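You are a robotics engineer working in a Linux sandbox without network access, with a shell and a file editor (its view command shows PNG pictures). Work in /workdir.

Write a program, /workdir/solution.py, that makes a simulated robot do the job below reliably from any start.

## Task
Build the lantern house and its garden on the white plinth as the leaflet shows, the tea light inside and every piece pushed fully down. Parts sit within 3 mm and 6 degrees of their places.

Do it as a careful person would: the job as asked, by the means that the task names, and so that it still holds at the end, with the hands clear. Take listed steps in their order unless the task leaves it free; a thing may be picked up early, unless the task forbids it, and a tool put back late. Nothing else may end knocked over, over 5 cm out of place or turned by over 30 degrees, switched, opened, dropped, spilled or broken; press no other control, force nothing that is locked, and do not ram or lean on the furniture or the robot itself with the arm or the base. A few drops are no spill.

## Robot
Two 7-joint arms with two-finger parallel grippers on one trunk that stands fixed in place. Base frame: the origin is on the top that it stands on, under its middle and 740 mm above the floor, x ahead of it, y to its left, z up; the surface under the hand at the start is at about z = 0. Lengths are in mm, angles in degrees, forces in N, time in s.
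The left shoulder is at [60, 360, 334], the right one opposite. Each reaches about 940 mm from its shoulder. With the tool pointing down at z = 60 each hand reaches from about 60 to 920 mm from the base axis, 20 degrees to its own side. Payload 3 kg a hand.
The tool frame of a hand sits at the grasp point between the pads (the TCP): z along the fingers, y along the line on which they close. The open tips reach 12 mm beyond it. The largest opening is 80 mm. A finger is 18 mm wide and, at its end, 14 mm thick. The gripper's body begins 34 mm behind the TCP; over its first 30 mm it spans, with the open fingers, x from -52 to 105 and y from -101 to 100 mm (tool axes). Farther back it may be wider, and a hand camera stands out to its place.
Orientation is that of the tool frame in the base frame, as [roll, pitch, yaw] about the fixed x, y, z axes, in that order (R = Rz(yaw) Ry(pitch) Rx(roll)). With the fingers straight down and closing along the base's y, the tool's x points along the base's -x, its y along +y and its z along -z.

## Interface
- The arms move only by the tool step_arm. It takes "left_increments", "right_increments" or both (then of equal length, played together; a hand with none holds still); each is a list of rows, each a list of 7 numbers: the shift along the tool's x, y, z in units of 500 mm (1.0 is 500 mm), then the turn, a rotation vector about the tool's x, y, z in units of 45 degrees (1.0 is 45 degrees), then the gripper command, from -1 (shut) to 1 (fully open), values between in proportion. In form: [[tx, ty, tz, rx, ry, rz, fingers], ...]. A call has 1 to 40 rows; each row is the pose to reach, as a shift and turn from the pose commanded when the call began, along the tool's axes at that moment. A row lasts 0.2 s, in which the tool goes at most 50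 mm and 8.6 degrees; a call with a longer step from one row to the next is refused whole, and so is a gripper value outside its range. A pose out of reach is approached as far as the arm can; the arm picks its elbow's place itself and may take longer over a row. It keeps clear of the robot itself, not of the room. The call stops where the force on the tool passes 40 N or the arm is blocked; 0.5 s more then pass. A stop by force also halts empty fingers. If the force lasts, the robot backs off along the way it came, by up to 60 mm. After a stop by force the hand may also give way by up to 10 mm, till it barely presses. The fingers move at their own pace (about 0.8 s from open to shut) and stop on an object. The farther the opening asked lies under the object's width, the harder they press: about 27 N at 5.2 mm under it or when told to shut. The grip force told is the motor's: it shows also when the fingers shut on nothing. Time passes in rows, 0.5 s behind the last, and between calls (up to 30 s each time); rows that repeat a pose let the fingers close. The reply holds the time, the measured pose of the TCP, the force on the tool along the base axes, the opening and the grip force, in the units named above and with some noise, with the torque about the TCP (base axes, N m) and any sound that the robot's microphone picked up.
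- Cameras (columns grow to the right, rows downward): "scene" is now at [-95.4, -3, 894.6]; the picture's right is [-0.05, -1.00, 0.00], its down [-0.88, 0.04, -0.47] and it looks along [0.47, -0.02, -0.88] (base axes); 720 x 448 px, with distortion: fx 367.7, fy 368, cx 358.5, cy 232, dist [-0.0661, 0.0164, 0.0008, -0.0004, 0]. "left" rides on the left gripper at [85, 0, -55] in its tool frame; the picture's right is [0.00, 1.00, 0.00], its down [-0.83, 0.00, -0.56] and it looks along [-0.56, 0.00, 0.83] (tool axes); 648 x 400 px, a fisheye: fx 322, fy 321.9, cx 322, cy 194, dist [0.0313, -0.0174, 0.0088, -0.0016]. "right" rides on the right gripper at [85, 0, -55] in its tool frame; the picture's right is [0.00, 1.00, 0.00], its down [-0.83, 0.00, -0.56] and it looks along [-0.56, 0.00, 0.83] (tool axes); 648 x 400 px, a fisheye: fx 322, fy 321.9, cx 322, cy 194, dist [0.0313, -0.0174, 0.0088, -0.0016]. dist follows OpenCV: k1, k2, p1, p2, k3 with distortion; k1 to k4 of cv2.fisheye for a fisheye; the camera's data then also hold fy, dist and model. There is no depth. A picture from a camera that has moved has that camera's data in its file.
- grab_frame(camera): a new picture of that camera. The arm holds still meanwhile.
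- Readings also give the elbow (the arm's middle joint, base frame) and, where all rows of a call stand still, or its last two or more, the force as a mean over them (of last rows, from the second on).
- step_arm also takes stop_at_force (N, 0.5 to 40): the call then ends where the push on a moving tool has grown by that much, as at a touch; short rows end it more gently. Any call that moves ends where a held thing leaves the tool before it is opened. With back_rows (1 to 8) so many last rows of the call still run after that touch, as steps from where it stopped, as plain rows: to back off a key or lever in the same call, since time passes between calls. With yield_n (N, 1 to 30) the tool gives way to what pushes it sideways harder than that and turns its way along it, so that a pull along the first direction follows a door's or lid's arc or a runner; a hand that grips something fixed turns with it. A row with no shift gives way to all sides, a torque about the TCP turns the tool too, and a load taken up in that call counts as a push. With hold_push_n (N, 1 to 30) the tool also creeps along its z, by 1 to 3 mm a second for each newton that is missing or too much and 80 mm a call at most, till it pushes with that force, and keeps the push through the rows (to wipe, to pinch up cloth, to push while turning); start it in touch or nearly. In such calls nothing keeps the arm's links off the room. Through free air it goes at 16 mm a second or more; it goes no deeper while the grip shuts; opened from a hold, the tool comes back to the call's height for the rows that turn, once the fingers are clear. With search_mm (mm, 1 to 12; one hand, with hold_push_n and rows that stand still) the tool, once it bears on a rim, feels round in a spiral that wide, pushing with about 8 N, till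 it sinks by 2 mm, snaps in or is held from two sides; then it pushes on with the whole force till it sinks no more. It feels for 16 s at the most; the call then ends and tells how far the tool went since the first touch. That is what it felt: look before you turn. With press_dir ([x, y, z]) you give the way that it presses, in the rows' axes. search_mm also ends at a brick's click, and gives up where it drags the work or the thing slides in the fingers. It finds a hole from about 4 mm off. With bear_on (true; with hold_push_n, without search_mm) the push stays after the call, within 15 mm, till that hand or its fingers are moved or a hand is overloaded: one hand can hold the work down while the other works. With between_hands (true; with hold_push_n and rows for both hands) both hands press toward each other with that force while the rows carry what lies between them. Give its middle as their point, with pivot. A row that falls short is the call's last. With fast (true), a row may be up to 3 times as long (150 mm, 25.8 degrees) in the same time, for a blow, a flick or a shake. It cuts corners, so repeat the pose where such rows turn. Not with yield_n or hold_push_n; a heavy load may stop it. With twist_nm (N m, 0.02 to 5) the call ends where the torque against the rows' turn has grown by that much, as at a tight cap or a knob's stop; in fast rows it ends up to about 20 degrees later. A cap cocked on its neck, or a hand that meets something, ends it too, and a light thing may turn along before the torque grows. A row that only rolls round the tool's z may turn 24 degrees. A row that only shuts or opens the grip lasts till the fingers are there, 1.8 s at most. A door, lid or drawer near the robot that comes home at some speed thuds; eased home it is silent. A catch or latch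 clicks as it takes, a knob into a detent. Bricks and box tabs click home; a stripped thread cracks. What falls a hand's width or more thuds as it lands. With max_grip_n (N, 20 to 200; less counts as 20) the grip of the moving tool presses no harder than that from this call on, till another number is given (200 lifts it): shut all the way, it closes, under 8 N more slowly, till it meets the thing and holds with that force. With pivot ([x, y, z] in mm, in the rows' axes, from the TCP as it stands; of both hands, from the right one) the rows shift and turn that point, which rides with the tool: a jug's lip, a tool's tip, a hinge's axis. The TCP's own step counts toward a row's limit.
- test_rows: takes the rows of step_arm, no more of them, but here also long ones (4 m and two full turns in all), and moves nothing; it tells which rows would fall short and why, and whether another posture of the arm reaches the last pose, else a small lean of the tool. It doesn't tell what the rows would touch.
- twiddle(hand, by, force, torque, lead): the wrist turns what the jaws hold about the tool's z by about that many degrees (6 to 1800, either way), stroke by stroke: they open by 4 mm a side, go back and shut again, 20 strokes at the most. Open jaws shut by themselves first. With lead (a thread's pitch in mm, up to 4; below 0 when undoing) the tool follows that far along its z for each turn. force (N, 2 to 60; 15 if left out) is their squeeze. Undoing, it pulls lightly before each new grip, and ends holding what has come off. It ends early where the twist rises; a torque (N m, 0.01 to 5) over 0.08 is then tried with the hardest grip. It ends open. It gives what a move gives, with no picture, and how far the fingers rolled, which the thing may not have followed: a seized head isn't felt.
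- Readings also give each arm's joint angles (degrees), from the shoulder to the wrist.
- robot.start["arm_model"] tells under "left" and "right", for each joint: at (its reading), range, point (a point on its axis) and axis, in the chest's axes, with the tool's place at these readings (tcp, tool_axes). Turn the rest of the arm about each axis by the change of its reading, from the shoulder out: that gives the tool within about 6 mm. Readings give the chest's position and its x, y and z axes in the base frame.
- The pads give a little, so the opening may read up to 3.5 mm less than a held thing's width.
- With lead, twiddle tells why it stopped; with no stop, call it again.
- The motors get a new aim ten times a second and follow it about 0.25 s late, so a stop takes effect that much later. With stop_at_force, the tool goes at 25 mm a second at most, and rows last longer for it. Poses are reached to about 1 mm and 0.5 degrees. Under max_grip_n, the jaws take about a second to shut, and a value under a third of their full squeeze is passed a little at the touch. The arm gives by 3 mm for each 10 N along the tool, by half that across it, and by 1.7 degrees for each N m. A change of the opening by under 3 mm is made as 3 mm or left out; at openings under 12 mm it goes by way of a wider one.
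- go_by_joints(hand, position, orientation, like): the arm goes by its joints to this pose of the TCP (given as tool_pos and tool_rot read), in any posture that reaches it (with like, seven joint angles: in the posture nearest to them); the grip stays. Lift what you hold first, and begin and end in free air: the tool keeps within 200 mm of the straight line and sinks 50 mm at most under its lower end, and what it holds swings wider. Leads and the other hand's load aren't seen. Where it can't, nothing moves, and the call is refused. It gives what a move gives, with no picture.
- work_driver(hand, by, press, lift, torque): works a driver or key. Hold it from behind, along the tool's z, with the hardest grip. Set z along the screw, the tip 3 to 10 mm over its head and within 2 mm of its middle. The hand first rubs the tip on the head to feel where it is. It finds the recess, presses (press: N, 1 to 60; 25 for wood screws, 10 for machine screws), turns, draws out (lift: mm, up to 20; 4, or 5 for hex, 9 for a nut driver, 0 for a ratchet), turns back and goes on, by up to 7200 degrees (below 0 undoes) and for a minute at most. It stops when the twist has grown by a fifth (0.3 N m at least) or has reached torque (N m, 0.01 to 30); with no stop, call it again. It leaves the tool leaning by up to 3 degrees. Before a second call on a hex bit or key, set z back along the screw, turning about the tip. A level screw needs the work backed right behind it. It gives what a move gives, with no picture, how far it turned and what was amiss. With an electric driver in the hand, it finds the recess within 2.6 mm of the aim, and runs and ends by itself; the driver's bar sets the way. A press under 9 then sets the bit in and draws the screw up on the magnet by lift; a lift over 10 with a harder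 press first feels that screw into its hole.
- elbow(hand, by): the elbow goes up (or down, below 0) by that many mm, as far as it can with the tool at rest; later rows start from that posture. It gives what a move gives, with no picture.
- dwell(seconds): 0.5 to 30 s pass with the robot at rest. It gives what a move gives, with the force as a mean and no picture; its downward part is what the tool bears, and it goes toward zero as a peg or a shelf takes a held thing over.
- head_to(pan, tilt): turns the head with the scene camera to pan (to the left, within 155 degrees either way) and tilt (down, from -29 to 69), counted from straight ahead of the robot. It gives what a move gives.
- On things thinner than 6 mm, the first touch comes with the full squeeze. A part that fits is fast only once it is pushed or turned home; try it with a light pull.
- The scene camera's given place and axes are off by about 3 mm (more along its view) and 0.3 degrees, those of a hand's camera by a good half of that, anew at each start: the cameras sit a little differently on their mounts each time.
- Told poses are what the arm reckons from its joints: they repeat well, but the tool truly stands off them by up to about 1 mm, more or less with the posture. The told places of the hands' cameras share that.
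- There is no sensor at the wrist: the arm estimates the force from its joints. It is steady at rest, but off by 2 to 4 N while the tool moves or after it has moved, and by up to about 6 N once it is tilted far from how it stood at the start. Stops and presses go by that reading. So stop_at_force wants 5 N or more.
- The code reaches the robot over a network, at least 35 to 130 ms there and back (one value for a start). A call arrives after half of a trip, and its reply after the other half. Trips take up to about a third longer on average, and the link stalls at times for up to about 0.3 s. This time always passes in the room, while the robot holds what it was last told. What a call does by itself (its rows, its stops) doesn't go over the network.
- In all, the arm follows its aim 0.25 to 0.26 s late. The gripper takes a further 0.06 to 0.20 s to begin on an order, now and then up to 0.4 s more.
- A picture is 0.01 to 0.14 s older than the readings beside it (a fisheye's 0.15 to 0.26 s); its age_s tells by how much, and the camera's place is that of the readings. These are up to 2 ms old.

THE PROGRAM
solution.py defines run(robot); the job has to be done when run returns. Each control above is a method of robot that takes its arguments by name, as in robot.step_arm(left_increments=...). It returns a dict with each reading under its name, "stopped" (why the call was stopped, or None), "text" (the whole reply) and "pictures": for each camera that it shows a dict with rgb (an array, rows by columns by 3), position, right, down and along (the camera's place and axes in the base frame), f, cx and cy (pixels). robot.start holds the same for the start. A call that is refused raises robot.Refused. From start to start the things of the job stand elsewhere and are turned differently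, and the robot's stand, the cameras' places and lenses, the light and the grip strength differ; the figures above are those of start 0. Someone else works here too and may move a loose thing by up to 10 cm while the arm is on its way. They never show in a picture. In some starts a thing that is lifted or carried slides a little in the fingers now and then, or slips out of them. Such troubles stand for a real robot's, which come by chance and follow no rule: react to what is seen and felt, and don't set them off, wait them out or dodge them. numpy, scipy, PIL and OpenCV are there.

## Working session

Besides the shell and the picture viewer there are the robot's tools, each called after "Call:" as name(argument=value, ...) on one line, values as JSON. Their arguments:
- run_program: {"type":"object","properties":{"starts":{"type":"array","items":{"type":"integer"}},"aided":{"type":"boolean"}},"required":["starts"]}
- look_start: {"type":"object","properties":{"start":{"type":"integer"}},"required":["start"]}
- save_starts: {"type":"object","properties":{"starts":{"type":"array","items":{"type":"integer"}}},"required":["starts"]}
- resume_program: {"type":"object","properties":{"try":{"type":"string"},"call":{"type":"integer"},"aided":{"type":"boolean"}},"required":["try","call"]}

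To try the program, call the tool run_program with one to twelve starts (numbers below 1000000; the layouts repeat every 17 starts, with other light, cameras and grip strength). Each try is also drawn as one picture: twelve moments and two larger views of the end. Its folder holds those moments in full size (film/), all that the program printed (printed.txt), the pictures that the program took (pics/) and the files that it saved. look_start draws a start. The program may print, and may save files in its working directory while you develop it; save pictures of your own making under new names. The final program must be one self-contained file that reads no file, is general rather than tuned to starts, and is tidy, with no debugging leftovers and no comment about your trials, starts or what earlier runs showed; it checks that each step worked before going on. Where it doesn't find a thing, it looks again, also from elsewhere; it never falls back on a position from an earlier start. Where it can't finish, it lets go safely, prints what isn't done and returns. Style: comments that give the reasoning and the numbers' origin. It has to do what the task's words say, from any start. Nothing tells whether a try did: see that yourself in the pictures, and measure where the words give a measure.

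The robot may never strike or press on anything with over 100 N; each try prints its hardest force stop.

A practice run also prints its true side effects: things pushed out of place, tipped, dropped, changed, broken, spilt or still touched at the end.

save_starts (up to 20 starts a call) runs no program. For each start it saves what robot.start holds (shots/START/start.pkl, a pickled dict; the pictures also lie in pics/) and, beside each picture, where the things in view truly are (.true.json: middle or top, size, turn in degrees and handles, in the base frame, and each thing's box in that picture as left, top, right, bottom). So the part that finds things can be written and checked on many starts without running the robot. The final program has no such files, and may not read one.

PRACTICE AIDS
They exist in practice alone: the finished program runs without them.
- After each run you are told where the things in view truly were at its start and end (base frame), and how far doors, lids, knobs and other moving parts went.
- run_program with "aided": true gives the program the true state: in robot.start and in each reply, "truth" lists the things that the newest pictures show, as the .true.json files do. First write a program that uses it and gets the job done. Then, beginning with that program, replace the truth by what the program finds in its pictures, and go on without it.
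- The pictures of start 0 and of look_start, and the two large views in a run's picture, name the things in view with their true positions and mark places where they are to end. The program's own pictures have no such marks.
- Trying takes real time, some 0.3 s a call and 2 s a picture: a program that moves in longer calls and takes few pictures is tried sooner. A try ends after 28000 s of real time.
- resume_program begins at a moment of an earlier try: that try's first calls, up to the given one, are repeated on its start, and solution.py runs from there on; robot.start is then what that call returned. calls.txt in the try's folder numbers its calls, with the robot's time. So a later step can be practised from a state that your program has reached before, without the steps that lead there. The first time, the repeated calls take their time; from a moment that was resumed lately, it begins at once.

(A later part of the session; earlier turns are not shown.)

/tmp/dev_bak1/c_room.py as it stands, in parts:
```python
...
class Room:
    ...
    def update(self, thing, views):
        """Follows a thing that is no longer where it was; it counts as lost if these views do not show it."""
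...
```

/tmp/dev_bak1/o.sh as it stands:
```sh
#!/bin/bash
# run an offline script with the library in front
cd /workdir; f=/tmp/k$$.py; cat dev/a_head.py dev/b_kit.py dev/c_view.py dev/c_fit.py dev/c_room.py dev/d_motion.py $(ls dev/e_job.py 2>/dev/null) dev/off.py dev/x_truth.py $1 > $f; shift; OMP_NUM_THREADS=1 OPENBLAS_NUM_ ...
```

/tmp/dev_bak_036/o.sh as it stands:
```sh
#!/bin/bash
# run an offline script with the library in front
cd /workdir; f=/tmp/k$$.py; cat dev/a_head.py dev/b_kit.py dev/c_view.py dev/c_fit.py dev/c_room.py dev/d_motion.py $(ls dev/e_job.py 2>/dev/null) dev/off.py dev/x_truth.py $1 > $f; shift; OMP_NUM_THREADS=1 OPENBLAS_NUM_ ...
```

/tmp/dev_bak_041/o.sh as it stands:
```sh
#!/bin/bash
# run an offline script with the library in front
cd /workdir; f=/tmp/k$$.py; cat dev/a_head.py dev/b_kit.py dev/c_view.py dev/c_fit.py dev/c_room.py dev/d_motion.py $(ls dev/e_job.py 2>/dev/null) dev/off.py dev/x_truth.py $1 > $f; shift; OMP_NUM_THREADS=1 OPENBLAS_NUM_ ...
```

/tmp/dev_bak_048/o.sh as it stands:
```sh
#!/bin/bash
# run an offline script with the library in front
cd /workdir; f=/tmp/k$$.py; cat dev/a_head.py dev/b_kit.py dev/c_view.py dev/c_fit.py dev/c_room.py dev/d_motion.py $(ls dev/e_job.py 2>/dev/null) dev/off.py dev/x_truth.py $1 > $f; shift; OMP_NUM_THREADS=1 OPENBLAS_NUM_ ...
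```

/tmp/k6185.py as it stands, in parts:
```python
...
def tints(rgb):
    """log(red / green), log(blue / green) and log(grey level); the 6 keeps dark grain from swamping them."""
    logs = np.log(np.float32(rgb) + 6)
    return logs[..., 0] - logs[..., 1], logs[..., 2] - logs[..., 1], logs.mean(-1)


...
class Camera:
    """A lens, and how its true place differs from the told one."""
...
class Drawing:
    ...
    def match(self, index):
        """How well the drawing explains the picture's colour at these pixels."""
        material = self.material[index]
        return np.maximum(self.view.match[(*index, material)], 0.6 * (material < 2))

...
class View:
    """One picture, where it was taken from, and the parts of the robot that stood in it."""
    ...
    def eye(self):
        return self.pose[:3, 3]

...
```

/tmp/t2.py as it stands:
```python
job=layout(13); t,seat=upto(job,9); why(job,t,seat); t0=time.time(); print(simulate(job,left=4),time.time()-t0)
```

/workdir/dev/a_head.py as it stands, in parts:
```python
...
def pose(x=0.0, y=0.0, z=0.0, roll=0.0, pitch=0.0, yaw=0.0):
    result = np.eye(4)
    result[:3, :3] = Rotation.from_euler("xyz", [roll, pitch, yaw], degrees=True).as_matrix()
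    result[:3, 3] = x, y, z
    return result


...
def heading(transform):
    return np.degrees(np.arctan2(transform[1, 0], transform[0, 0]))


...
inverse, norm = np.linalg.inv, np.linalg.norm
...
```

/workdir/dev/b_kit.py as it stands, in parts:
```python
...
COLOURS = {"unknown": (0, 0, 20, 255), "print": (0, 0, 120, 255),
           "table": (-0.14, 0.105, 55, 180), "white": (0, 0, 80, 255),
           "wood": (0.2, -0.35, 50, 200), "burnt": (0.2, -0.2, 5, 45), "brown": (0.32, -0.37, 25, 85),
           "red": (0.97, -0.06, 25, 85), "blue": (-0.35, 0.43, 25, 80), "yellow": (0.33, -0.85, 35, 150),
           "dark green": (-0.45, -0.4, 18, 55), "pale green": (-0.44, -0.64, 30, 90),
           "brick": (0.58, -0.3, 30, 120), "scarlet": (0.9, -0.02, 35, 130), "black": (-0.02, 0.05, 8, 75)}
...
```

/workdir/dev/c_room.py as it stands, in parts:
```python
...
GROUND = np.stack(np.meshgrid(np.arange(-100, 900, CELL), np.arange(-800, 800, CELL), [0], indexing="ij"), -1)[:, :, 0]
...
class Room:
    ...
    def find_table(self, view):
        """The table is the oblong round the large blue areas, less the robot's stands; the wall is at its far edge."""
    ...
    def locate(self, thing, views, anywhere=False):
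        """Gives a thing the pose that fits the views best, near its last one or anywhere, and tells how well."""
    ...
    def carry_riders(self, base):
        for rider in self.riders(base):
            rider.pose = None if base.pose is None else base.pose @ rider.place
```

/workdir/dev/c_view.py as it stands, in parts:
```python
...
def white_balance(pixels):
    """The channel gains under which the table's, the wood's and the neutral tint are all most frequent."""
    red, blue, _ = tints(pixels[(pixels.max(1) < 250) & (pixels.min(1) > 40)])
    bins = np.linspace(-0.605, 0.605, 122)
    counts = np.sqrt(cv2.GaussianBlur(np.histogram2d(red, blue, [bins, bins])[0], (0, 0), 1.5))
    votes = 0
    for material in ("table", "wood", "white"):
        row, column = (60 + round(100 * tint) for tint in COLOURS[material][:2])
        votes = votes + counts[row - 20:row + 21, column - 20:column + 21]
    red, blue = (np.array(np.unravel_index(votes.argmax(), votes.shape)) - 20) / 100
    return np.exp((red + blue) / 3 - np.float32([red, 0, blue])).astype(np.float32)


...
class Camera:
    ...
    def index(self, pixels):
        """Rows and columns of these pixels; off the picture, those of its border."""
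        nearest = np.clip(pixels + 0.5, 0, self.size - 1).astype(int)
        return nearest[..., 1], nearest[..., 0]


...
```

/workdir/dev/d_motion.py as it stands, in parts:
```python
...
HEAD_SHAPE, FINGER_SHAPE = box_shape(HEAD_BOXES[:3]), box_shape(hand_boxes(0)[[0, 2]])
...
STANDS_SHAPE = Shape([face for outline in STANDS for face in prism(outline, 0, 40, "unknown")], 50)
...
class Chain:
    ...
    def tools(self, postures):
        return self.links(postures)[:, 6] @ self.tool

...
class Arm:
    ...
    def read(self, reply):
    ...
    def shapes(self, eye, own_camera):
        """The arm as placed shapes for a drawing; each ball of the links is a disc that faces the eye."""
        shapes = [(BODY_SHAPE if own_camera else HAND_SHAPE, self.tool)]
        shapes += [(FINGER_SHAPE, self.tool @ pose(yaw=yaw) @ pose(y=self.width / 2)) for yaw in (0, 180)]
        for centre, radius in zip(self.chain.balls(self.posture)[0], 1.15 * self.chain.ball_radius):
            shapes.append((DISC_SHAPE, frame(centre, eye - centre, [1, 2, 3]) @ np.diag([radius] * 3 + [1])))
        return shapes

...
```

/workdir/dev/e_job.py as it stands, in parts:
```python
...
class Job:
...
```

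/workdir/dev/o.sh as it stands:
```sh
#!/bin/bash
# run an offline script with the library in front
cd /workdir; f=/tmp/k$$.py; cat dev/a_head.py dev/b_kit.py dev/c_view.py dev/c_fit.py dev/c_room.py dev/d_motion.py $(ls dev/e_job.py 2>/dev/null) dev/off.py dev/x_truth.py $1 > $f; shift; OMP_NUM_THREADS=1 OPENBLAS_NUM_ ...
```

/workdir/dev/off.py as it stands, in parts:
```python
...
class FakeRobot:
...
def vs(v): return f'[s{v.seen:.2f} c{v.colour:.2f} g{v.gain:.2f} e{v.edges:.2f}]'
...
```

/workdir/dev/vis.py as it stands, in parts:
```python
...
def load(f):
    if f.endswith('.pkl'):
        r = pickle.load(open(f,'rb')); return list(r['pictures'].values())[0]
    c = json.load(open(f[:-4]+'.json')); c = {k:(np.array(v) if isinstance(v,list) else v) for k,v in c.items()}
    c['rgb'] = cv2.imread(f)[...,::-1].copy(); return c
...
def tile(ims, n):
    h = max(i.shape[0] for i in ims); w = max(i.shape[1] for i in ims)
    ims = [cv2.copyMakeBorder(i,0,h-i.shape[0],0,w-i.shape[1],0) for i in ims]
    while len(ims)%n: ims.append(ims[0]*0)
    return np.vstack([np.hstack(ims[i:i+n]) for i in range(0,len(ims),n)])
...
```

View /tmp/a.png

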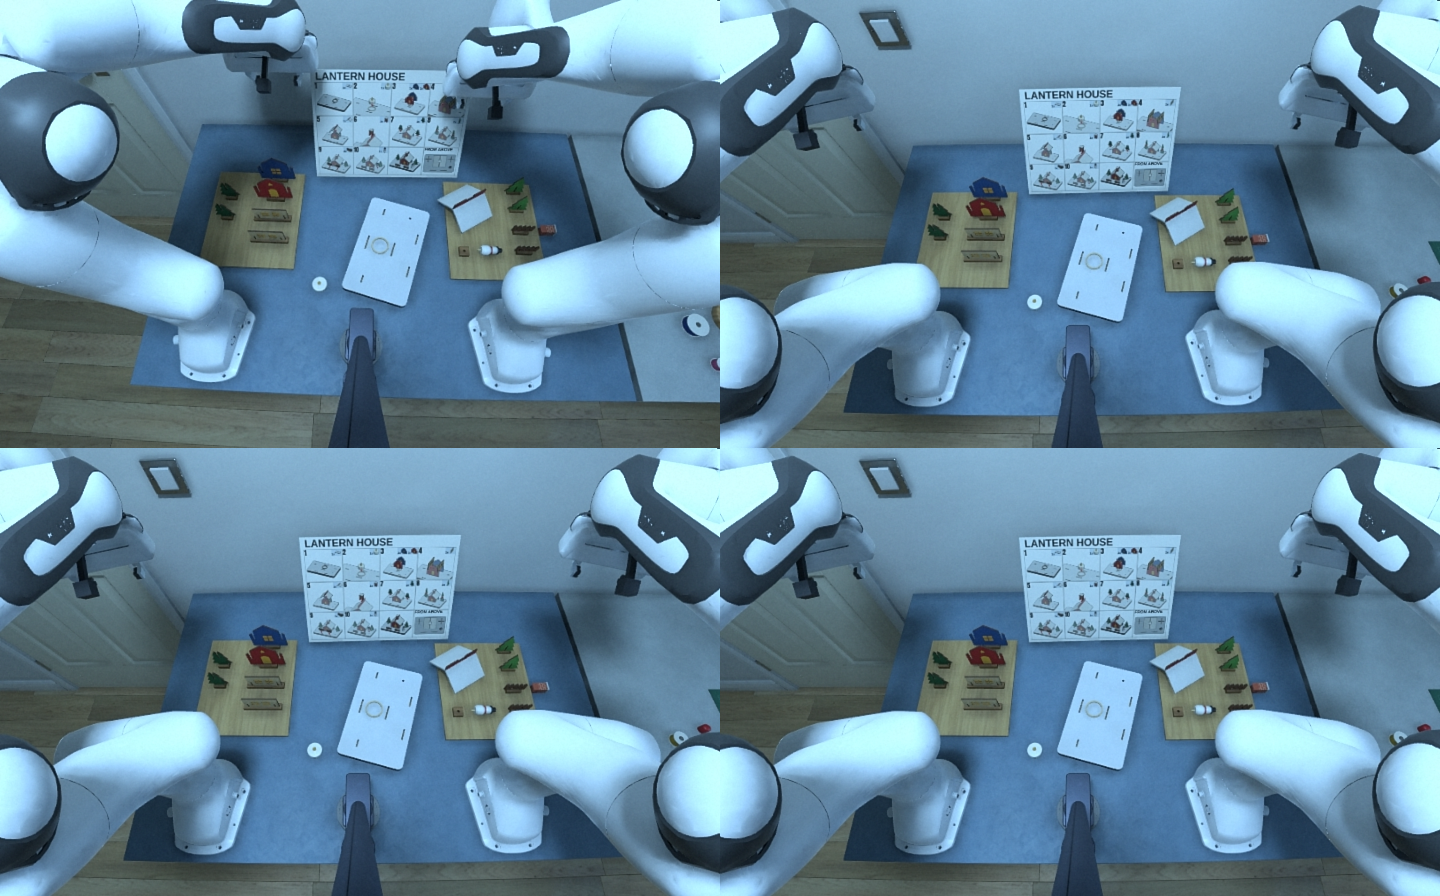

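Call:
save_starts(starts=[1034,1035])

```text
shots/1034: start.pkl, pics/000_scene.true.json, pics/000_right.true.json, pics/000_left.true.json
shots/1035: start.pkl, pics/000_scene.true.json, pics/000_right.true.json, pics/000_left.true.json
```

```bash
cd /workdir; cat > /tmp/t1.py <<'E'
import json
def pic(run, name):
    p = json.load(open(f'{run}/pics/{name}.json')); p['rgb'] = cv2.imread(f'{run}/pics/{name}.png')[..., ::-1].copy(); return p
start = pickle.load(open('shots/1034/start.pkl','rb'))
job = Job(FakeRobot(start)); room = job.room
for k,c in job.eyes.cameras.items(): print(k, np.log(c.gains/c.gains[1]))
for a in job.arms: a.posture = a.parked; a.tool = a.chain.tools(a.parked)[0]
ims=[]
for n in ('008_scene','011_scene','252_scene','254_scene'):
    p = pic('runs/049_start1034', n)
    v = View(job.eyes.cameras['scene'], p, [s for a in job.arms for s in a.shapes(p['position'], False)] + [(HEAD_SHAPE, room.head), (STANDS_SHAPE, np.eye(4))])
    room.table[:] = True
    room.find_table(v); print(n, 'wall', room.wall, GROUND[room.table].min(0), GROUND[room.table].max(0))
    for b in room.bases: b.pose=None; room.carry_riders(b)
    for b in room.bases: print('  ', b.name, vs(room.locate(b,[v],True)), b.pose[:2,3], heading(b.pose))
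m=v.match[...,2]
cv2.imwrite('/tmp/a.png', np.hstack([np.uint8(v.rgb[...,::-1].clip(0,255)), np.uint8(np.dstack([m]*3)*255)]))
E
bash dev/o.sh /tmp/t1.py
```

```text
scene [ 0.15  0.   -0.08]
right [ 0.    0.   -0.05]
left [-0.01  0.   -0.02]
008_scene wall 896 [ 112 -800    0] [896 796   0]
   plinth [s0.59 c0.60 g0.21 e0.02] [305.15 652.92] 47.59505090848811
   house parts board [s0.58 c0.90 g0.82 e0.80] [339.97 315.49] -0.22883681694490005
   garden parts board [s0.25 c0.94 g0.89 e0.36] [170.42 885.3 ] -1.7246630834577372
   leaflet [s0.44 c0.29 g0.00 e0.14] [ 455.59 -173.11] -173.61307629801487
011_scene wall 896 [ 112 -800    0] [896 796   0]
   plinth [s0.77 c0.62 g0.21 e0.03] [325.63 703.58] 66.50109717521107
   house parts board [s0.56 c0.89 g0.80 e0.80] [339.93 315.48] -0.22144055052211564
   garden parts board [s0.74 c0.68 g0.42 e0.77] [ 329.38 -357.78] 0.19939207975161555
   leaflet [s0.97 c0.25 g-0.06 e0.09] [ 451.02 -187.35] -172.06813780987525
252_scene wall 896 [ 112 -800    0] [896 796   0]
   plinth [s0.78 c0.60 g0.21 e0.04] [324.52 694.74] 73.4729922128013
   house parts board [s0.61 c0.90 g0.82 e0.79] [339.95 315.44] -0.2559126613028289
   garden parts board [s0.68 c0.69 g0.43 e0.79] [ 329.29 -357.65] 0.1678669003067663
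   leaflet [s0.33 c0.07 g-0.23 e0.19] [ 497.74 -303.76] 114.76567679754433
254_scene wall 896 [ 112 -800    0] [896 796   0]
   plinth [s0.96 c0.68 g0.06 e0.19] [388.81 710.67] 89.74475836293688
   house parts board [s0.62 c0.85 g0.76 e0.76] [339.86 315.38] -0.21194709461040215
   garden parts board [s0.70 c0.65 g0.37 e0.73] [ 329.76 -357.67] 0.3596341737908567
   leaflet [s0.66 c0.00 g-0.06 e0.16] [ 334.22 -292.85] 138.60350482654627
```

View /tmp/a.png

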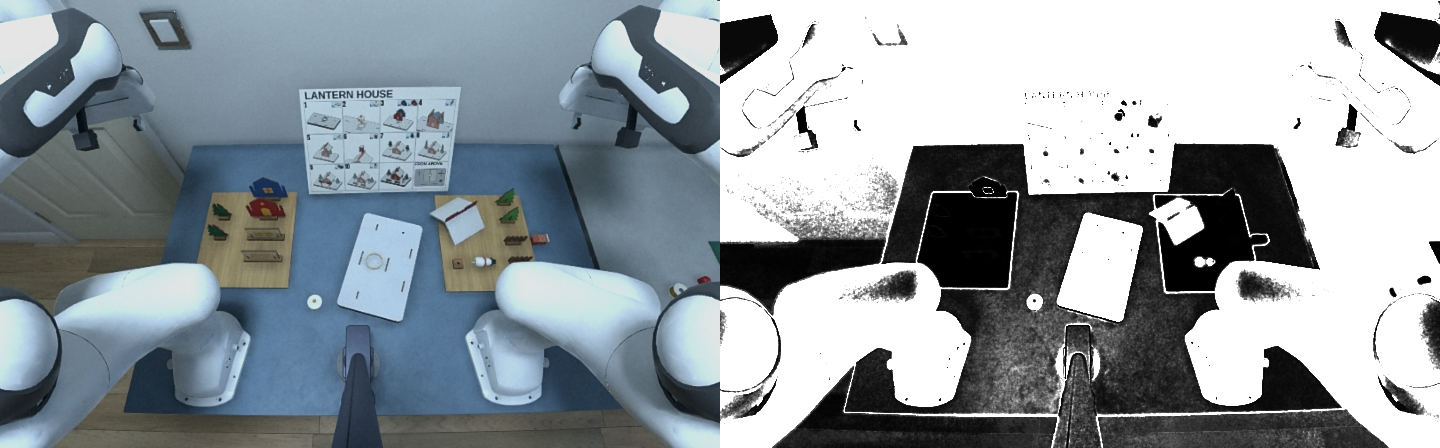

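```bash
cd /workdir; ls shots | wc -l; ls shots | tr '\n' ' '; ls -d runs/*/start.pkl | wc -l; ls -d runs/* | sed 's/.*start//' | sort -nu | wc -l; df -h /workdir | tail -1; nproc
```

```text
39
0 1 10 1034 1035 11 12 13 14 15 16 2 3 4 5 6 7 8 9 900 901 902 903 904 905 906 907 908 909 910 911 912 913 914 915 916 917 918 919 92
89
/dev/vda        252G   14G   68G  17% /
2
```

Call:
save_starts(starts=[200,201,202,203,204,205,206,207,208,209,210,211,212,213,214,215,216,217,218,219])

```text
shots/200: start.pkl, pics/000_scene.true.json, pics/000_right.true.json, pics/000_left.true.json
shots/201: start.pkl, pics/000_scene.true.json, pics/000_right.true.json, pics/000_left.true.json
shots/202: start.pkl, pics/000_scene.true.json, pics/000_right.true.json, pics/000_left.true.json
shots/203: start.pkl, pics/000_scene.true.json, pics/000_right.true.json, pics/000_left.true.json
shots/204: start.pkl, pics/000_scene.true.json, pics/000_right.true.json, pics/000_left.true.json
shots/205: start.pkl, pics/000_scene.true.json, pics/000_right.true.json, pics/000_left.true.json
shots/206: start.pkl, pics/000_scene.true.json, pics/000_right.true.json, pics/000_left.true.json
shots/207: start.pkl, pics/000_scene.true.json, pics/000_right.true.json, pics/000_left.true.json
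shots/208: start.pkl, pics/000_scene.true.json, pics/000_right.true.json, pics/000_left.true.json
shots/209: start.pkl, pics/000_scene.true.json, pics/000_right.true.json, pics/000_left.true.json
shots/210: start.pkl, pics/000_scene.true.json, pics/000_right.true.json, pics/000_left.true.json
shots/211: start.pkl, pics/000_scene.true.json, pics/000_right.true.json, pics/000_left.true.json
shots/212: start.pkl, pics/000_scene.true.json, pics/000_right.true.json, pics/000_left.true.json
shots/213: start.pkl, pics/000_scene.true.json, pics/000_right.true.json, pics/000_left.true.json
shots/214: start.pkl, pics/000_scene.true.json, pics/000_right.true.json, pics/000_left.true.json
shots/215: start.pkl, pics/000_scene.true.json, pics/000_right.true.json, pics/000_left.true.json
shots/216: start.pkl, pics/000_scene.true.json, pics/000_right.true.json, pics/000_left.true.json
shots/217: start.pkl, pics/000_scene.true.json, pics/000_right.true.json, pics/000_left.true.json
shots/218: start.pkl, pics/000_scene.true.json, pics/000_right.true.json, pics/000_left.true.json
shots/219: start.pkl, pics/000_scene.true.json, pics/000_right.true.json, pics/000_left.true.json
```

Call:
save_starts(starts=[220,221,222,223,224,225,226,227,228,229,230,231,232,233,234,235,236,237,238,239])

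```text
shots/220: start.pkl, pics/000_scene.true.json, pics/000_right.true.json, pics/000_left.true.json
shots/221: start.pkl, pics/000_scene.true.json, pics/000_right.true.json, pics/000_left.true.json
shots/222: start.pkl, pics/000_scene.true.json, pics/000_right.true.json, pics/000_left.true.json
shots/223: start.pkl, pics/000_scene.true.json, pics/000_right.true.json, pics/000_left.true.json
shots/224: start.pkl, pics/000_scene.true.json, pics/000_right.true.json, pics/000_left.true.json
shots/225: start.pkl, pics/000_scene.true.json, pics/000_right.true.json, pics/000_left.true.json
shots/226: start.pkl, pics/000_scene.true.json, pics/000_right.true.json, pics/000_left.true.json
shots/227: start.pkl, pics/000_scene.true.json, pics/000_right.true.json, pics/000_left.true.json
shots/228: start.pkl, pics/000_scene.true.json, pics/000_right.true.json, pics/000_left.true.json
shots/229: start.pkl, pics/000_scene.true.json, pics/000_right.true.json, pics/000_left.true.json
shots/230: start.pkl, pics/000_scene.true.json, pics/000_right.true.json, pics/000_left.true.json
shots/231: start.pkl, pics/000_scene.true.json, pics/000_right.true.json, pics/000_left.true.json
shots/232: start.pkl, pics/000_scene.true.json, pics/000_right.true.json, pics/000_left.true.json
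shots/233: start.pkl, pics/000_scene.true.json, pics/000_right.true.json, pics/000_left.true.json
shots/234: start.pkl, pics/000_scene.true.json, pics/000_right.true.json, pics/000_left.true.json
shots/235: start.pkl, pics/000_scene.true.json, pics/000_right.true.json, pics/000_left.true.json
shots/236: start.pkl, pics/000_scene.true.json, pics/000_right.true.json, pics/000_left.true.json
shots/237: start.pkl, pics/000_scene.true.json, pics/000_right.true.json, pics/000_left.true.json
shots/238: start.pkl, pics/000_scene.true.json, pics/000_right.true.json, pics/000_left.true.json
shots/239: start.pkl, pics/000_scene.true.json, pics/000_right.true.json, pics/000_left.true.json
```

Call:
save_starts(starts=[240,241,242,243,244,245,246,247,248,249,250,251,252,253,254,255,256,257,258,259])

```text
shots/240: start.pkl, pics/000_scene.true.json, pics/000_right.true.json, pics/000_left.true.json
shots/241: start.pkl, pics/000_scene.true.json, pics/000_right.true.json, pics/000_left.true.json
shots/242: start.pkl, pics/000_scene.true.json, pics/000_right.true.json, pics/000_left.true.json
shots/243: start.pkl, pics/000_scene.true.json, pics/000_right.true.json, pics/000_left.true.json
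shots/244: start.pkl, pics/000_scene.true.json, pics/000_right.true.json, pics/000_left.true.json
shots/245: start.pkl, pics/000_scene.true.json, pics/000_right.true.json, pics/000_left.true.json
shots/246: start.pkl, pics/000_scene.true.json, pics/000_right.true.json, pics/000_left.true.json
shots/247: start.pkl, pics/000_scene.true.json, pics/000_right.true.json, pics/000_left.true.json
shots/248: start.pkl, pics/000_scene.true.json, pics/000_right.true.json, pics/000_left.true.json
shots/249: start.pkl, pics/000_scene.true.json, pics/000_right.true.json, pics/000_left.true.json
shots/250: start.pkl, pics/000_scene.true.json, pics/000_right.true.json, pics/000_left.true.json
shots/251: start.pkl, pics/000_scene.true.json, pics/000_right.true.json, pics/000_left.true.json
shots/252: start.pkl, pics/000_scene.true.json, pics/000_right.true.json, pics/000_left.true.json
shots/253: start.pkl, pics/000_scene.true.json, pics/000_right.true.json, pics/000_left.true.json
shots/254: start.pkl, pics/000_scene.true.json, pics/000_right.true.json, pics/000_left.true.json
shots/255: start.pkl, pics/000_scene.true.json, pics/000_right.true.json, pics/000_left.true.json
shots/256: start.pkl, pics/000_scene.true.json, pics/000_right.true.json, pics/000_left.true.json
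shots/257: start.pkl, pics/000_scene.true.json, pics/000_right.true.json, pics/000_left.true.json
shots/258: start.pkl, pics/000_scene.true.json, pics/000_right.true.json, pics/000_left.true.json
shots/259: start.pkl, pics/000_scene.true.json, pics/000_right.true.json, pics/000_left.true.json
```

Call:
save_starts(starts=[260,261,262,263,264,265,266,267,268,269,270,271,272,273,274,275,276,277,278,279])

```text
shots/260: start.pkl, pics/000_scene.true.json, pics/000_right.true.json, pics/000_left.true.json
shots/261: start.pkl, pics/000_scene.true.json, pics/000_right.true.json, pics/000_left.true.json
shots/262: start.pkl, pics/000_scene.true.json, pics/000_right.true.json, pics/000_left.true.json
shots/263: start.pkl, pics/000_scene.true.json, pics/000_right.true.json, pics/000_left.true.json
shots/264: start.pkl, pics/000_scene.true.json, pics/000_right.true.json, pics/000_left.true.json
shots/265: start.pkl, pics/000_scene.true.json, pics/000_right.true.json, pics/000_left.true.json
shots/266: start.pkl, pics/000_scene.true.json, pics/000_right.true.json, pics/000_left.true.json
shots/267: start.pkl, pics/000_scene.true.json, pics/000_right.true.json, pics/000_left.true.json
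shots/268: start.pkl, pics/000_scene.true.json, pics/000_right.true.json, pics/000_left.true.json
shots/269: start.pkl, pics/000_scene.true.json, pics/000_right.true.json, pics/000_left.true.json
shots/270: start.pkl, pics/000_scene.true.json, pics/000_right.true.json, pics/000_left.true.json
shots/271: start.pkl, pics/000_scene.true.json, pics/000_right.true.json, pics/000_left.true.json
shots/272: start.pkl, pics/000_scene.true.json, pics/000_right.true.json, pics/000_left.true.json
shots/273: start.pkl, pics/000_scene.true.json, pics/000_right.true.json, pics/000_left.true.json
shots/274: start.pkl, pics/000_scene.true.json, pics/000_right.true.json, pics/000_left.true.json
shots/275: start.pkl, pics/000_scene.true.json, pics/000_right.true.json, pics/000_left.true.json
shots/276: start.pkl, pics/000_scene.true.json, pics/000_right.true.json, pics/000_left.true.json
shots/277: start.pkl, pics/000_scene.true.json, pics/000_right.true.json, pics/000_left.true.json
shots/278: start.pkl, pics/000_scene.true.json, pics/000_right.true.json, pics/000_left.true.json
shots/279: start.pkl, pics/000_scene.true.json, pics/000_right.true.json, pics/000_left.true.json
```

Call:
save_starts(starts=[280,281,282,283,284,285,286,287,288,289,290,291,292,293,294,295,296,297,298,299])

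```text
shots/280: start.pkl, pics/000_scene.true.json, pics/000_right.true.json, pics/000_left.true.json
shots/281: start.pkl, pics/000_scene.true.json, pics/000_right.true.json, pics/000_left.true.json
shots/282: start.pkl, pics/000_scene.true.json, pics/000_right.true.json, pics/000_left.true.json
shots/283: start.pkl, pics/000_scene.true.json, pics/000_right.true.json, pics/000_left.true.json
shots/284: start.pkl, pics/000_scene.true.json, pics/000_right.true.json, pics/000_left.true.json
shots/285: start.pkl, pics/000_scene.true.json, pics/000_right.true.json, pics/000_left.true.json
shots/286: start.pkl, pics/000_scene.true.json, pics/000_right.true.json, pics/000_left.true.json
shots/287: start.pkl, pics/000_scene.true.json, pics/000_right.true.json, pics/000_left.true.json
shots/288: start.pkl, pics/000_scene.true.json, pics/000_right.true.json, pics/000_left.true.json
shots/289: start.pkl, pics/000_scene.true.json, pics/000_right.true.json, pics/000_left.true.json
shots/290: start.pkl, pics/000_scene.true.json, pics/000_right.true.json, pics/000_left.true.json
shots/291: start.pkl, pics/000_scene.true.json, pics/000_right.true.json, pics/000_left.true.json
shots/292: start.pkl, pics/000_scene.true.json, pics/000_right.true.json, pics/000_left.true.json
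shots/293: start.pkl, pics/000_scene.true.json, pics/000_right.true.json, pics/000_left.true.json
shots/294: start.pkl, pics/000_scene.true.json, pics/000_right.true.json, pics/000_left.true.json
shots/295: start.pkl, pics/000_scene.true.json, pics/000_right.true.json, pics/000_left.true.json
shots/296: start.pkl, pics/000_scene.true.json, pics/000_right.true.json, pics/000_left.true.json
shots/297: start.pkl, pics/000_scene.true.json, pics/000_right.true.json, pics/000_left.true.json
shots/298: start.pkl, pics/000_scene.true.json, pics/000_right.true.json, pics/000_left.true.json
shots/299: start.pkl, pics/000_scene.true.json, pics/000_right.true.json, pics/000_left.true.json
```

```bash
cd /workdir; cat > dev/t_wb.py <<'E'
import json
def pic(run, name):
    p = json.load(open(f'{run}/pics/{name}.json')); p['rgb'] = cv2.imread(f'{run}/pics/{name}.png')[..., ::-1].copy(); return p
def allstarts():
    S = {int(d.split('start')[-1]): d for d in sorted(glob.glob('runs/*_start*')) if d.split('start')[-1].isdigit() and os.path.exists(d + '/pics/000_scene.json')}
    S.update({int(d.split('/')[-1]): d for d in glob.glob('shots/*')})
    return dict(sorted(S.items()))
def cast(g): return -np.log(g[[0, 2]] / g[1])
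def old_wb(pixels, R=20, prod=False):
    red, blue, _ = tints(pixels[(pixels.max(1) < 250) & (pixels.min(1) > 40)])
    bins = np.linspace(-1.005, 1.005, 202)
    counts = np.sqrt(cv2.GaussianBlur(np.histogram2d(red, blue, [bins, bins])[0], (0, 0), 1.5))
    votes = 0
    for material in ("table", "wood", "white"):
        row, column = (100 + round(100 * tint) for tint in COLOURS[material][:2])
        c = counts[row - R:row + R + 1, column - R:column + R + 1]
        votes = votes + (np.log(c + 1) if prod else c)
    return (np.array(np.unravel_index(votes.argmax(), votes.shape)) - R) / 100
E
cat dev/t_wb.py > /tmp/t1.py; cat >> /tmp/t1.py <<'E'
rows=[]
for n,d in allstarts().items():
    for cam in ('scene','left','right'):
        p = pic(d, '000_'+cam); c = Camera(cam, p); px = p['rgb'][c.lit]
        a,b,e = old_wb(px), old_wb(px,45), old_wb(px,45,True)
        rows.append((n,cam,*a,*b,*e, np.median(px)))
        if norm(a-e)>0.035 or norm(b-e)>0.035: print(n,cam,a,b,e)
pickle.dump(rows,open('/tmp/wb.pkl','wb'))
for cam in ('scene','left','right'):
    v=np.array([r[6:] for r in rows if r[1]==cam]); print(cam,len(v),'mean',v.mean(0),'sd',v.std(0),'min',v.min(0),'max',v.max(0), np.corrcoef(v[:,0],v[:,1])[0,1])
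E
bash dev/o.sh /tmp/t1.py
```

```text
9 right [-0.06  0.05] [-0.06  0.05] [-0.09  0.09]
15 right [-0.02  0.07] [-0.02  0.07] [-0.04  0.1 ]
19 right [ 0.02 -0.01] [ 0.02 -0.01] [0.   0.02]
23 left [0.03 0.02] [0.03 0.02] [0.   0.07]
32 right [0.01 0.  ] [0.01 0.  ] [-0.02  0.04]
39 right [0.03 0.  ] [0.03 0.  ] [-0.01  0.06]
49 right [-0.02  0.03] [-0.02  0.03] [-0.06  0.08]
60 right [0.01 0.02] [0.01 0.02] [-0.01  0.05]
68 right [-0.04  0.05] [-0.04  0.05] [-0.06  0.08]
69 left [0.03 0.01] [0.03 0.01] [0.02 0.05]
84 left [0.   0.04] [0.   0.04] [-0.03  0.08]
89 right [-0.03  0.04] [-0.03  0.04] [-0.06  0.08]
91 left [-0.03  0.06] [-0.03  0.06] [-0.05  0.09]
94 left [ 0.06 -0.01] [ 0.06 -0.01] [0.04 0.02]
95 left [0.02 0.  ] [0.02 0.  ] [0.   0.03]
100 right [ 0.03 -0.01] [ 0.03 -0.01] [0.01 0.02]
204 right [0.01 0.02] [0.01 0.02] [-0.01  0.05]
208 left [0.01 0.04] [0.01 0.04] [-0.01  0.1 ]
209 right [0.15 0.16] [ 0.34 -0.18] [ 0.34 -0.17]
210 left [0.02 0.01] [0.02 0.01] [0.   0.05]
224 left [0.01 0.01] [0.01 0.01] [-0.01  0.06]
225 left [-0.01  0.05] [-0.01  0.05] [-0.04  0.09]
227 left [0.01 0.03] [0.01 0.03] [-0.01  0.07]
229 right [0.02 0.  ] [0.02 0.  ] [-0.01  0.05]
230 right [0.01 0.02] [0.01 0.02] [-0.02  0.07]
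235 right [0.02 0.02] [0.02 0.02] [0.   0.05]
237 right [-0.04  0.02] [-0.04  0.02] [-0.06  0.05]
238 right [0.02 0.01] [0.02 0.01] [-0.01  0.05]
241 left [-0.02  0.03] [-0.02  0.03] [-0.03  0.07]
246 right [-0.01  0.02] [-0.01  0.02] [-0.04  0.06]
248 left [-0.02  0.05] [-0.02  0.05] [-0.04  0.08]
252 left [0.02 0.  ] [0.02 0.  ] [0.   0.04]
255 right [ 0.02 -0.01] [ 0.02 -0.01] [0.   0.02]
257 left [ 0.08 -0.01] [ 0.08 -0.01] [0.06 0.03]
258 left [0.   0.03] [0.   0.03] [-0.03  0.08]
273 right [0.   0.01] [0.   0.01] [-0.02  0.05]
274 left [0.   0.02] [0.   0.02] [-0.02  0.06]
275 left [0.01 0.04] [0.01 0.04] [-0.01  0.07]
281 scene [0.11 0.02] [ 0.25 -0.09] [ 0.26 -0.09]
282 left [0.02 0.02] [0.02 0.02] [0.   0.07]
286 left [0.02 0.  ] [0.02 0.  ] [0.01 0.04]
293 right [-0.01  0.02] [-0.01  0.02] [-0.03  0.05]
298 right [-0.09  0.05] [-0.09  0.05] [-0.13  0.1 ]
900 left [0.01 0.  ] [0.01 0.  ] [-0.01  0.04]
907 left [-0.01  0.03] [-0.01  0.03] [-0.04  0.08]
918 right [0.01 0.01] [0.01 0.01] [-0.01  0.04]
1022 right [-0.02  0.02] [-0.02  0.02] [-0.04  0.05]
1027 left [-0.01  0.04] [-0.01  0.04] [-0.03  0.07]
1031 left [0.01 0.  ] [0.01 0.  ] [-0.01  0.05]
1034 scene [-0.15  0.08] [-0.29  0.19] [-0.3  0.2]
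scene 210 mean [ -0.     0.05 112.98] sd [0.04 0.03 9.14] min [-0.3  -0.09 72.  ] max [  0.26   0.2  151.  ] -0.8280229228052856
left 210 mean [  0.     0.03 122.15] sd [ 0.03  0.03 12.81] min [-0.08 -0.06 88.  ] max [  0.11   0.1  170.  ] -0.7440409614093456
right 210 mean [ -0.01   0.04 131.24] sd [ 0.04  0.03 13.72] min [-0.13 -0.17 80.  ] max [  0.34   0.11 177.  ] -0.8411820072276095
```

```bash
cd /workdir; md5sum solution.py; cat dev/t_wb.py > /tmp/t1.py; cat >> /tmp/t1.py <<'E'
rows=[]; S=allstarts()
for n,d in S.items():
    for cam in ('scene','left','right'):
        p = pic(d, '000_'+cam); g = cv2.cvtColor(p['rgb'], cv2.COLOR_RGB2GRAY).astype(np.float32)[40:-40,100:-100]
        hp = cv2.filter2D(g,-1,np.outer([1,-2,1],[1,-2,1]).astype(np.float32))/6
        noise = np.median(np.abs(hp))/0.675
        g1 = np.hypot(*np.gradient(cv2.GaussianBlur(g,(0,0),0.5))); g2=np.hypot(*np.gradient(cv2.GaussianBlur(g,(0,0),2.5)))
        rows.append((n,cam,np.median(g),noise,np.percentile(g1,99.5)/np.percentile(g2,99.5),(p['rgb'].max(-1)>=254).mean()))
show=[]
for grp in (('scene',),('left','right')):
    R=[r for r in rows if r[1] in grp]
    for i,name in ((2,'level'),(3,'noise'),(4,'sharp'),(5,'clip')):
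        R.sort(key=lambda r:r[i]); f=lambda r:f'{r[0]}{r[1][0]}:{r[i]:.2f}'
        print(grp[0],name,'low',*map(f,R[:4]),'med',f'{R[len(R)//2][i]:.2f}','high',*map(f,R[-4:]))
        if name=='level': show+=[R[0],R[-1]]
        if name=='noise': show+=[R[-1]]
        if name=='sharp': show+=[R[0]]
show+=[(209,'right')]
ims=[]
for n,cam,*_ in show:
    im=cv2.resize(pic(S[n],'000_'+cam)['rgb'][...,::-1],(480,298),interpolation=cv2.INTER_AREA); cv2.putText(im,f'{n} {cam}',(5,20),0,.6,(0,255,255),2); ims.append(im)
cv2.imwrite('/tmp/a.png',tile(ims,3))
E
bash dev/o.sh /tmp/t1.py
```

```text
76dcf07f723e383578778332bccb3bf0  solution.py
scene level low 294s:67.00 63s:79.00 1036s:85.00 200s:87.00 med 107.00 high 209s:126.00 101s:136.00 16s:140.00 15s:141.00
scene noise low 294s:0.49 915s:0.49 231s:0.49 296s:0.49 med 0.74 high 1030s:1.23 80s:1.23 292s:1.23 901s:1.23
scene sharp low 38s:2.35 1029s:2.36 75s:2.40 64s:2.41 med 2.85 high 79s:3.47 12s:3.63 916s:3.67 49s:3.76
scene clip low 64s:0.00 240s:0.00 279s:0.00 231s:0.00 med 0.03 high 1034s:0.11 1023s:0.11 16s:0.11 15s:0.16
left level low 63l:71.00 5r:74.00 227l:74.00 907l:74.00 med 112.00 high 258r:146.00 202r:151.00 224r:151.00 13l:162.00
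left noise low 63l:0.49 5r:0.49 907l:0.49 208l:0.49 med 0.74 high 291r:1.23 212l:1.23 253r:1.23 907r:1.23
left sharp low 225r:1.80 251r:1.84 80r:1.93 295r:1.98 med 2.67 high 262l:3.44 95l:3.45 287l:3.50 905l:3.86
left clip low 225r:0.00 251r:0.00 295r:0.00 23r:0.00 med 0.00 high 202r:0.15 40r:0.16 224r:0.17 241l:0.20
```

View /tmp/a.png

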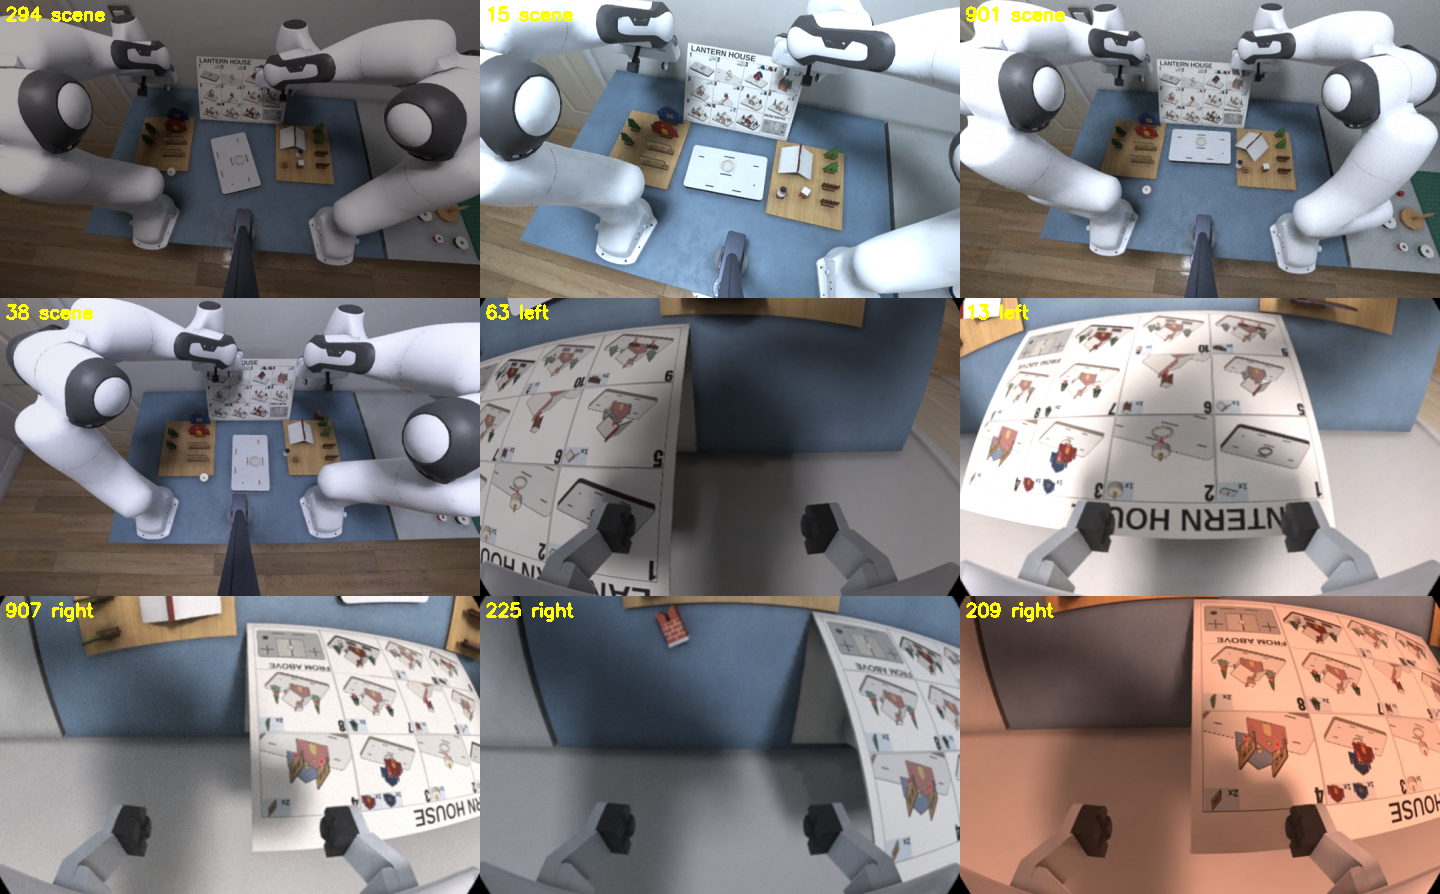

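```bash
cd /workdir; python3 - <<'E'
import re
p='dev/c_view.py'; s=open(p).read()
old=s[s.index("    bins = np.linspace(-0.605"):s.index("    return np.exp((red + blue) / 3")]
new='''    bins = np.linspace(-1.005, 1.005, 202)
    counts = np.sqrt(cv2.GaussianBlur(np.histogram2d(red, blue, [bins, bins])[0], (0, 0), 1.5))
    # A camera that is set for the wrong kind of light shifts all tints by about 0.3, so shifts up to 0.5 are tried.
    votes = 0
    for material in ("table", "wood", "white"):
        row, column = (100 + round(100 * tint) for tint in COLOURS[material][:2])
        votes = votes + counts[row - 50:row + 51, column - 50:column + 51]
    red, blue = (np.array(np.unravel_index(votes.argmax(), votes.shape)) - 50) / 100
'''
open(p,'w').write(s.replace(old,new))
E
cat dev/t_wb.py > /tmp/t1.py; cat >> /tmp/t1.py <<'E'
bad=0; N=0; errs=[]
for n,d in allstarts().items():
    for cam in ('scene','left','right'):
        p = pic(d, '000_'+cam); px = p['rgb'][20:-20:2,60:-60:2].reshape(-1,3); base=cast(white_balance(px))
        if norm(base)>0.2: continue
        for c in ((.34,-.2),(-.3,.17),(.14,-.105),(-.14,.105),(-.2,.3),(.2,-.35),(-.2,-.2),(.2,.2)):
            q=np.uint8(np.clip(px*np.exp([c[0],0,c[1]]),0,255).round()); e=cast(white_balance(q))-base-c; N+=1; errs.append(norm(e))
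            if norm(e)>0.075: bad+=1; print(n,cam,c,e) if bad<15 else 0
print(bad,N,np.percentile(errs,[50,90,99,100]))
E
bash dev/o.sh /tmp/t1.py &
cat dev/t_wb.py > /tmp/t2.py; cat >> /tmp/t2.py <<'E'
rows=[]
for d in sorted(glob.glob('shots/*')):
    start = pickle.load(open(d+'/start.pkl','rb')); job = Job(FakeRobot(start)); room = job.room
    room.head = pose(yaw=start['head pan, tilt'][0])
    tr=[t for f in glob.glob(d+'/pics/*.true.json') for t in (lambda j: j if isinstance(j,list) else j.get('things',j.get('truth')))(json.load(open(f))) if 'leaflet' in t['name']]
    out=[]
    for k in (1,0.6,1.35):
        p = dict(start['pictures']['scene']); p['rgb']=np.uint8(np.clip(p['rgb']*float(k),0,255))
        v = View(Camera('scene',p), p, [s for a in job.arms for s in a.shapes(p['position'], False)] + [(HEAD_SHAPE, room.head), (STANDS_SHAPE, np.eye(4))])
        room.table[:]=True
        try: room.find_table(v); G=GROUND[room.table]; out+=[room.wall-(tr[0]['centre'][0]+120 if tr else np.nan), room.wall, G[:,0].min(), G[:,1].min(), G[:,1].max()]
        except Trouble as e: out+=[np.nan]*5; print(d,k,e)
    rows.append([int(d[6:])]+out)
rows=np.array(rows); pickle.dump(rows,open('/tmp/tab.pkl','wb'))
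for i,k in enumerate((1,.6,1.35)): print(k,'\n',np.nanpercentile(rows[:,1+5*i:6+5*i],[0,2,50,98,100],axis=0))
print(rows[np.isin(rows[:,0],(294,281,1034))])
E
bash dev/o.sh /tmp/t2.py; wait
```

```text
15 right (0.34, -0.2) [-0.05  0.06]
49 right (0.14, -0.105) [ 0.14 -0.11]
49 right (-0.2, -0.2) [ 0.15 -0.1 ]
60 right (0.34, -0.2) [-0.16  0.12]
60 right (-0.3, 0.17) [-0.13  0.11]
60 right (0.14, -0.105) [-0.15  0.11]
60 right (-0.14, 0.105) [-0.14  0.1 ]
60 right (-0.2, 0.3) [-0.14  0.11]
60 right (0.2, 0.2) [-0.15  0.1 ]
73 right (0.2, -0.35) [-0.21  0.37]
204 right (0.34, -0.2) [-0.19  0.16]
204 right (-0.3, 0.17) [-0.13  0.1 ]
204 right (-0.14, 0.105) [-0.14  0.1 ]
204 right (-0.2, 0.3) [-0.14  0.11]
22 5000 [0.01 0.03 0.06 0.43]
1 
 [[ -27.    680.   -100.   -728.    488.  ]
 [ -23.16  687.04 -100.   -724.    495.04]
 [  -6.    736.    -68.   -620.    596.  ]
 [  16.32  760.    -52.   -504.    704.96]
 [  52.    768.    -48.   -500.    712.  ]]
0.6 
 [[-250.    500.   -100.   -720.    276.  ]
 [-208.    500.   -100.   -716.    308.  ]
 [ -12.    696.   -100.   -592.    596.  ]
 [   3.16  752.    -52.   -308.    796.  ]
 [  10.    760.    -48.   -292.    796.  ]]
1.35 
 [[ -27.    680.   -100.   -728.    484.  ]
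 [ -23.16  687.04 -100.   -724.    492.  ]
 [  -6.    736.    -64.   -620.    596.  ]
 [  20.32  760.    -52.   -508.    704.96]
 [  28.    772.    -48.   -500.    720.  ]]
[[1034.   52.  760. -100. -672.  552.  -12.  696. -100. -668.  552.   24.  732. -100. -672.  552.]
 [ 281.   -6.  744.  -56. -504.  712.  -94.  656. -100. -520.  796.   -6.  744.  -64. -508.  720.]
 [ 294.   -6.  744.  -52. -552.  644. -250.  500.  -52. -292.  276.   -6.  744.  -52. -556.  644.]]
```

```bash
cd /workdir; cat dev/t_wb.py > /tmp/t1.py; cat >> /tmp/t1.py <<'E'
R={}
for d in sorted(glob.glob('runs/0[2-4]*_start*')):
    if d.split('start')[-1].isdigit() and len(glob.glob(d+'/pics/*.png'))>40: R[int(d.split('start')[-1])]=d
rows=[]
for n,d in R.items():
    for ci,cam in enumerate(('scene','left','right')):
        fs=sorted(glob.glob(f'{d}/pics/0??_{cam}.png'))[:2 if cam=='scene' else 4]
        if len(fs)<(2 if cam=='scene' else 4): continue
        P=[pic(d,os.path.basename(f)[:-4]) for f in fs]; lit=Camera(cam,P[0]).lit; px=[p['rgb'][lit] for p in P]
        c=[cast(white_balance(x)) for x in px]; pooled=cast(white_balance(np.vstack(px[1:])))
        rows.append([n,ci,*(c[0]-pooled),*(c[1]-pooled),*(c[-1]-pooled),*(cast(white_balance(np.vstack(px[:2])))-pooled),np.median(px[1]),np.median(np.vstack(px[1:]))])
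rows=np.array(rows)
for nm,m in (('scene',rows[:,1]==0),('hand',rows[:,1]>0)):
    print(nm,m.sum(),'cols: start-pool, first-pool, last-pool, start+first-pool, level first, level pool'); print(np.percentile(rows[m,2:],[0,2,16,50,84,98,100],axis=0))
    r=rows[m]; print(r[np.argsort(r[:,-1])][[0,1,2,-3,-2,-1]][:,[0,1,-1]].tolist())
E
bash dev/o.sh /tmp/t1.py
```

```text
scene 75 cols: start-pool, first-pool, last-pool, start+first-pool, level first, level pool
[[ -0.     0.     0.     0.     0.     0.    -0.     0.    91.    91.  ]
 [ -0.     0.     0.     0.     0.     0.    -0.     0.    99.32  99.32]
 [  0.     0.     0.     0.     0.     0.     0.     0.   114.   114.  ]
 [  0.     0.01   0.     0.     0.     0.     0.     0.   121.   121.  ]
 [  0.     0.01   0.     0.     0.     0.     0.     0.01 131.   131.  ]
 [  0.01   0.01   0.     0.     0.     0.     0.     0.01 140.52 140.52]
 [  0.01   0.01   0.     0.     0.     0.     0.01   0.01 146.   146.  ]]
[[63.0, 0.0, 91.0], [1036.0, 0.0, 95.0], [1021.0, 0.0, 104.0], [101.0, 0.0, 140.0], [1030.0, 0.0, 141.0], [1023.0, 0.0, 146.0]]
hand 150 cols: start-pool, first-pool, last-pool, start+first-pool, level first, level pool
[[ -0.01  -0.04  -0.01  -0.01  -0.01  -0.01  -0.01  -0.02  97.    96.  ]
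 [ -0.01  -0.04  -0.01  -0.01  -0.    -0.01  -0.01  -0.02 105.96 107.92]
 [  0.    -0.03   0.     0.     0.     0.     0.    -0.01 116.84 116.  ]
 [  0.01  -0.02   0.     0.     0.     0.     0.     0.   126.   125.  ]
 [  0.02  -0.01   0.     0.     0.     0.     0.01   0.   140.   133.  ]
 [  0.02   0.     0.01   0.01   0.01   0.     0.01   0.   152.06 143.06]
 [  0.03   0.01   0.01   0.01   0.01   0.01   0.02   0.   159.   147.  ]]
[[1027.0, 1.0, 96.0], [21.0, 2.0, 104.0], [63.0, 1.0, 104.0], [45.0, 2.0, 146.0], [98.0, 2.0, 147.0], [100.0, 2.0, 147.0]]
```

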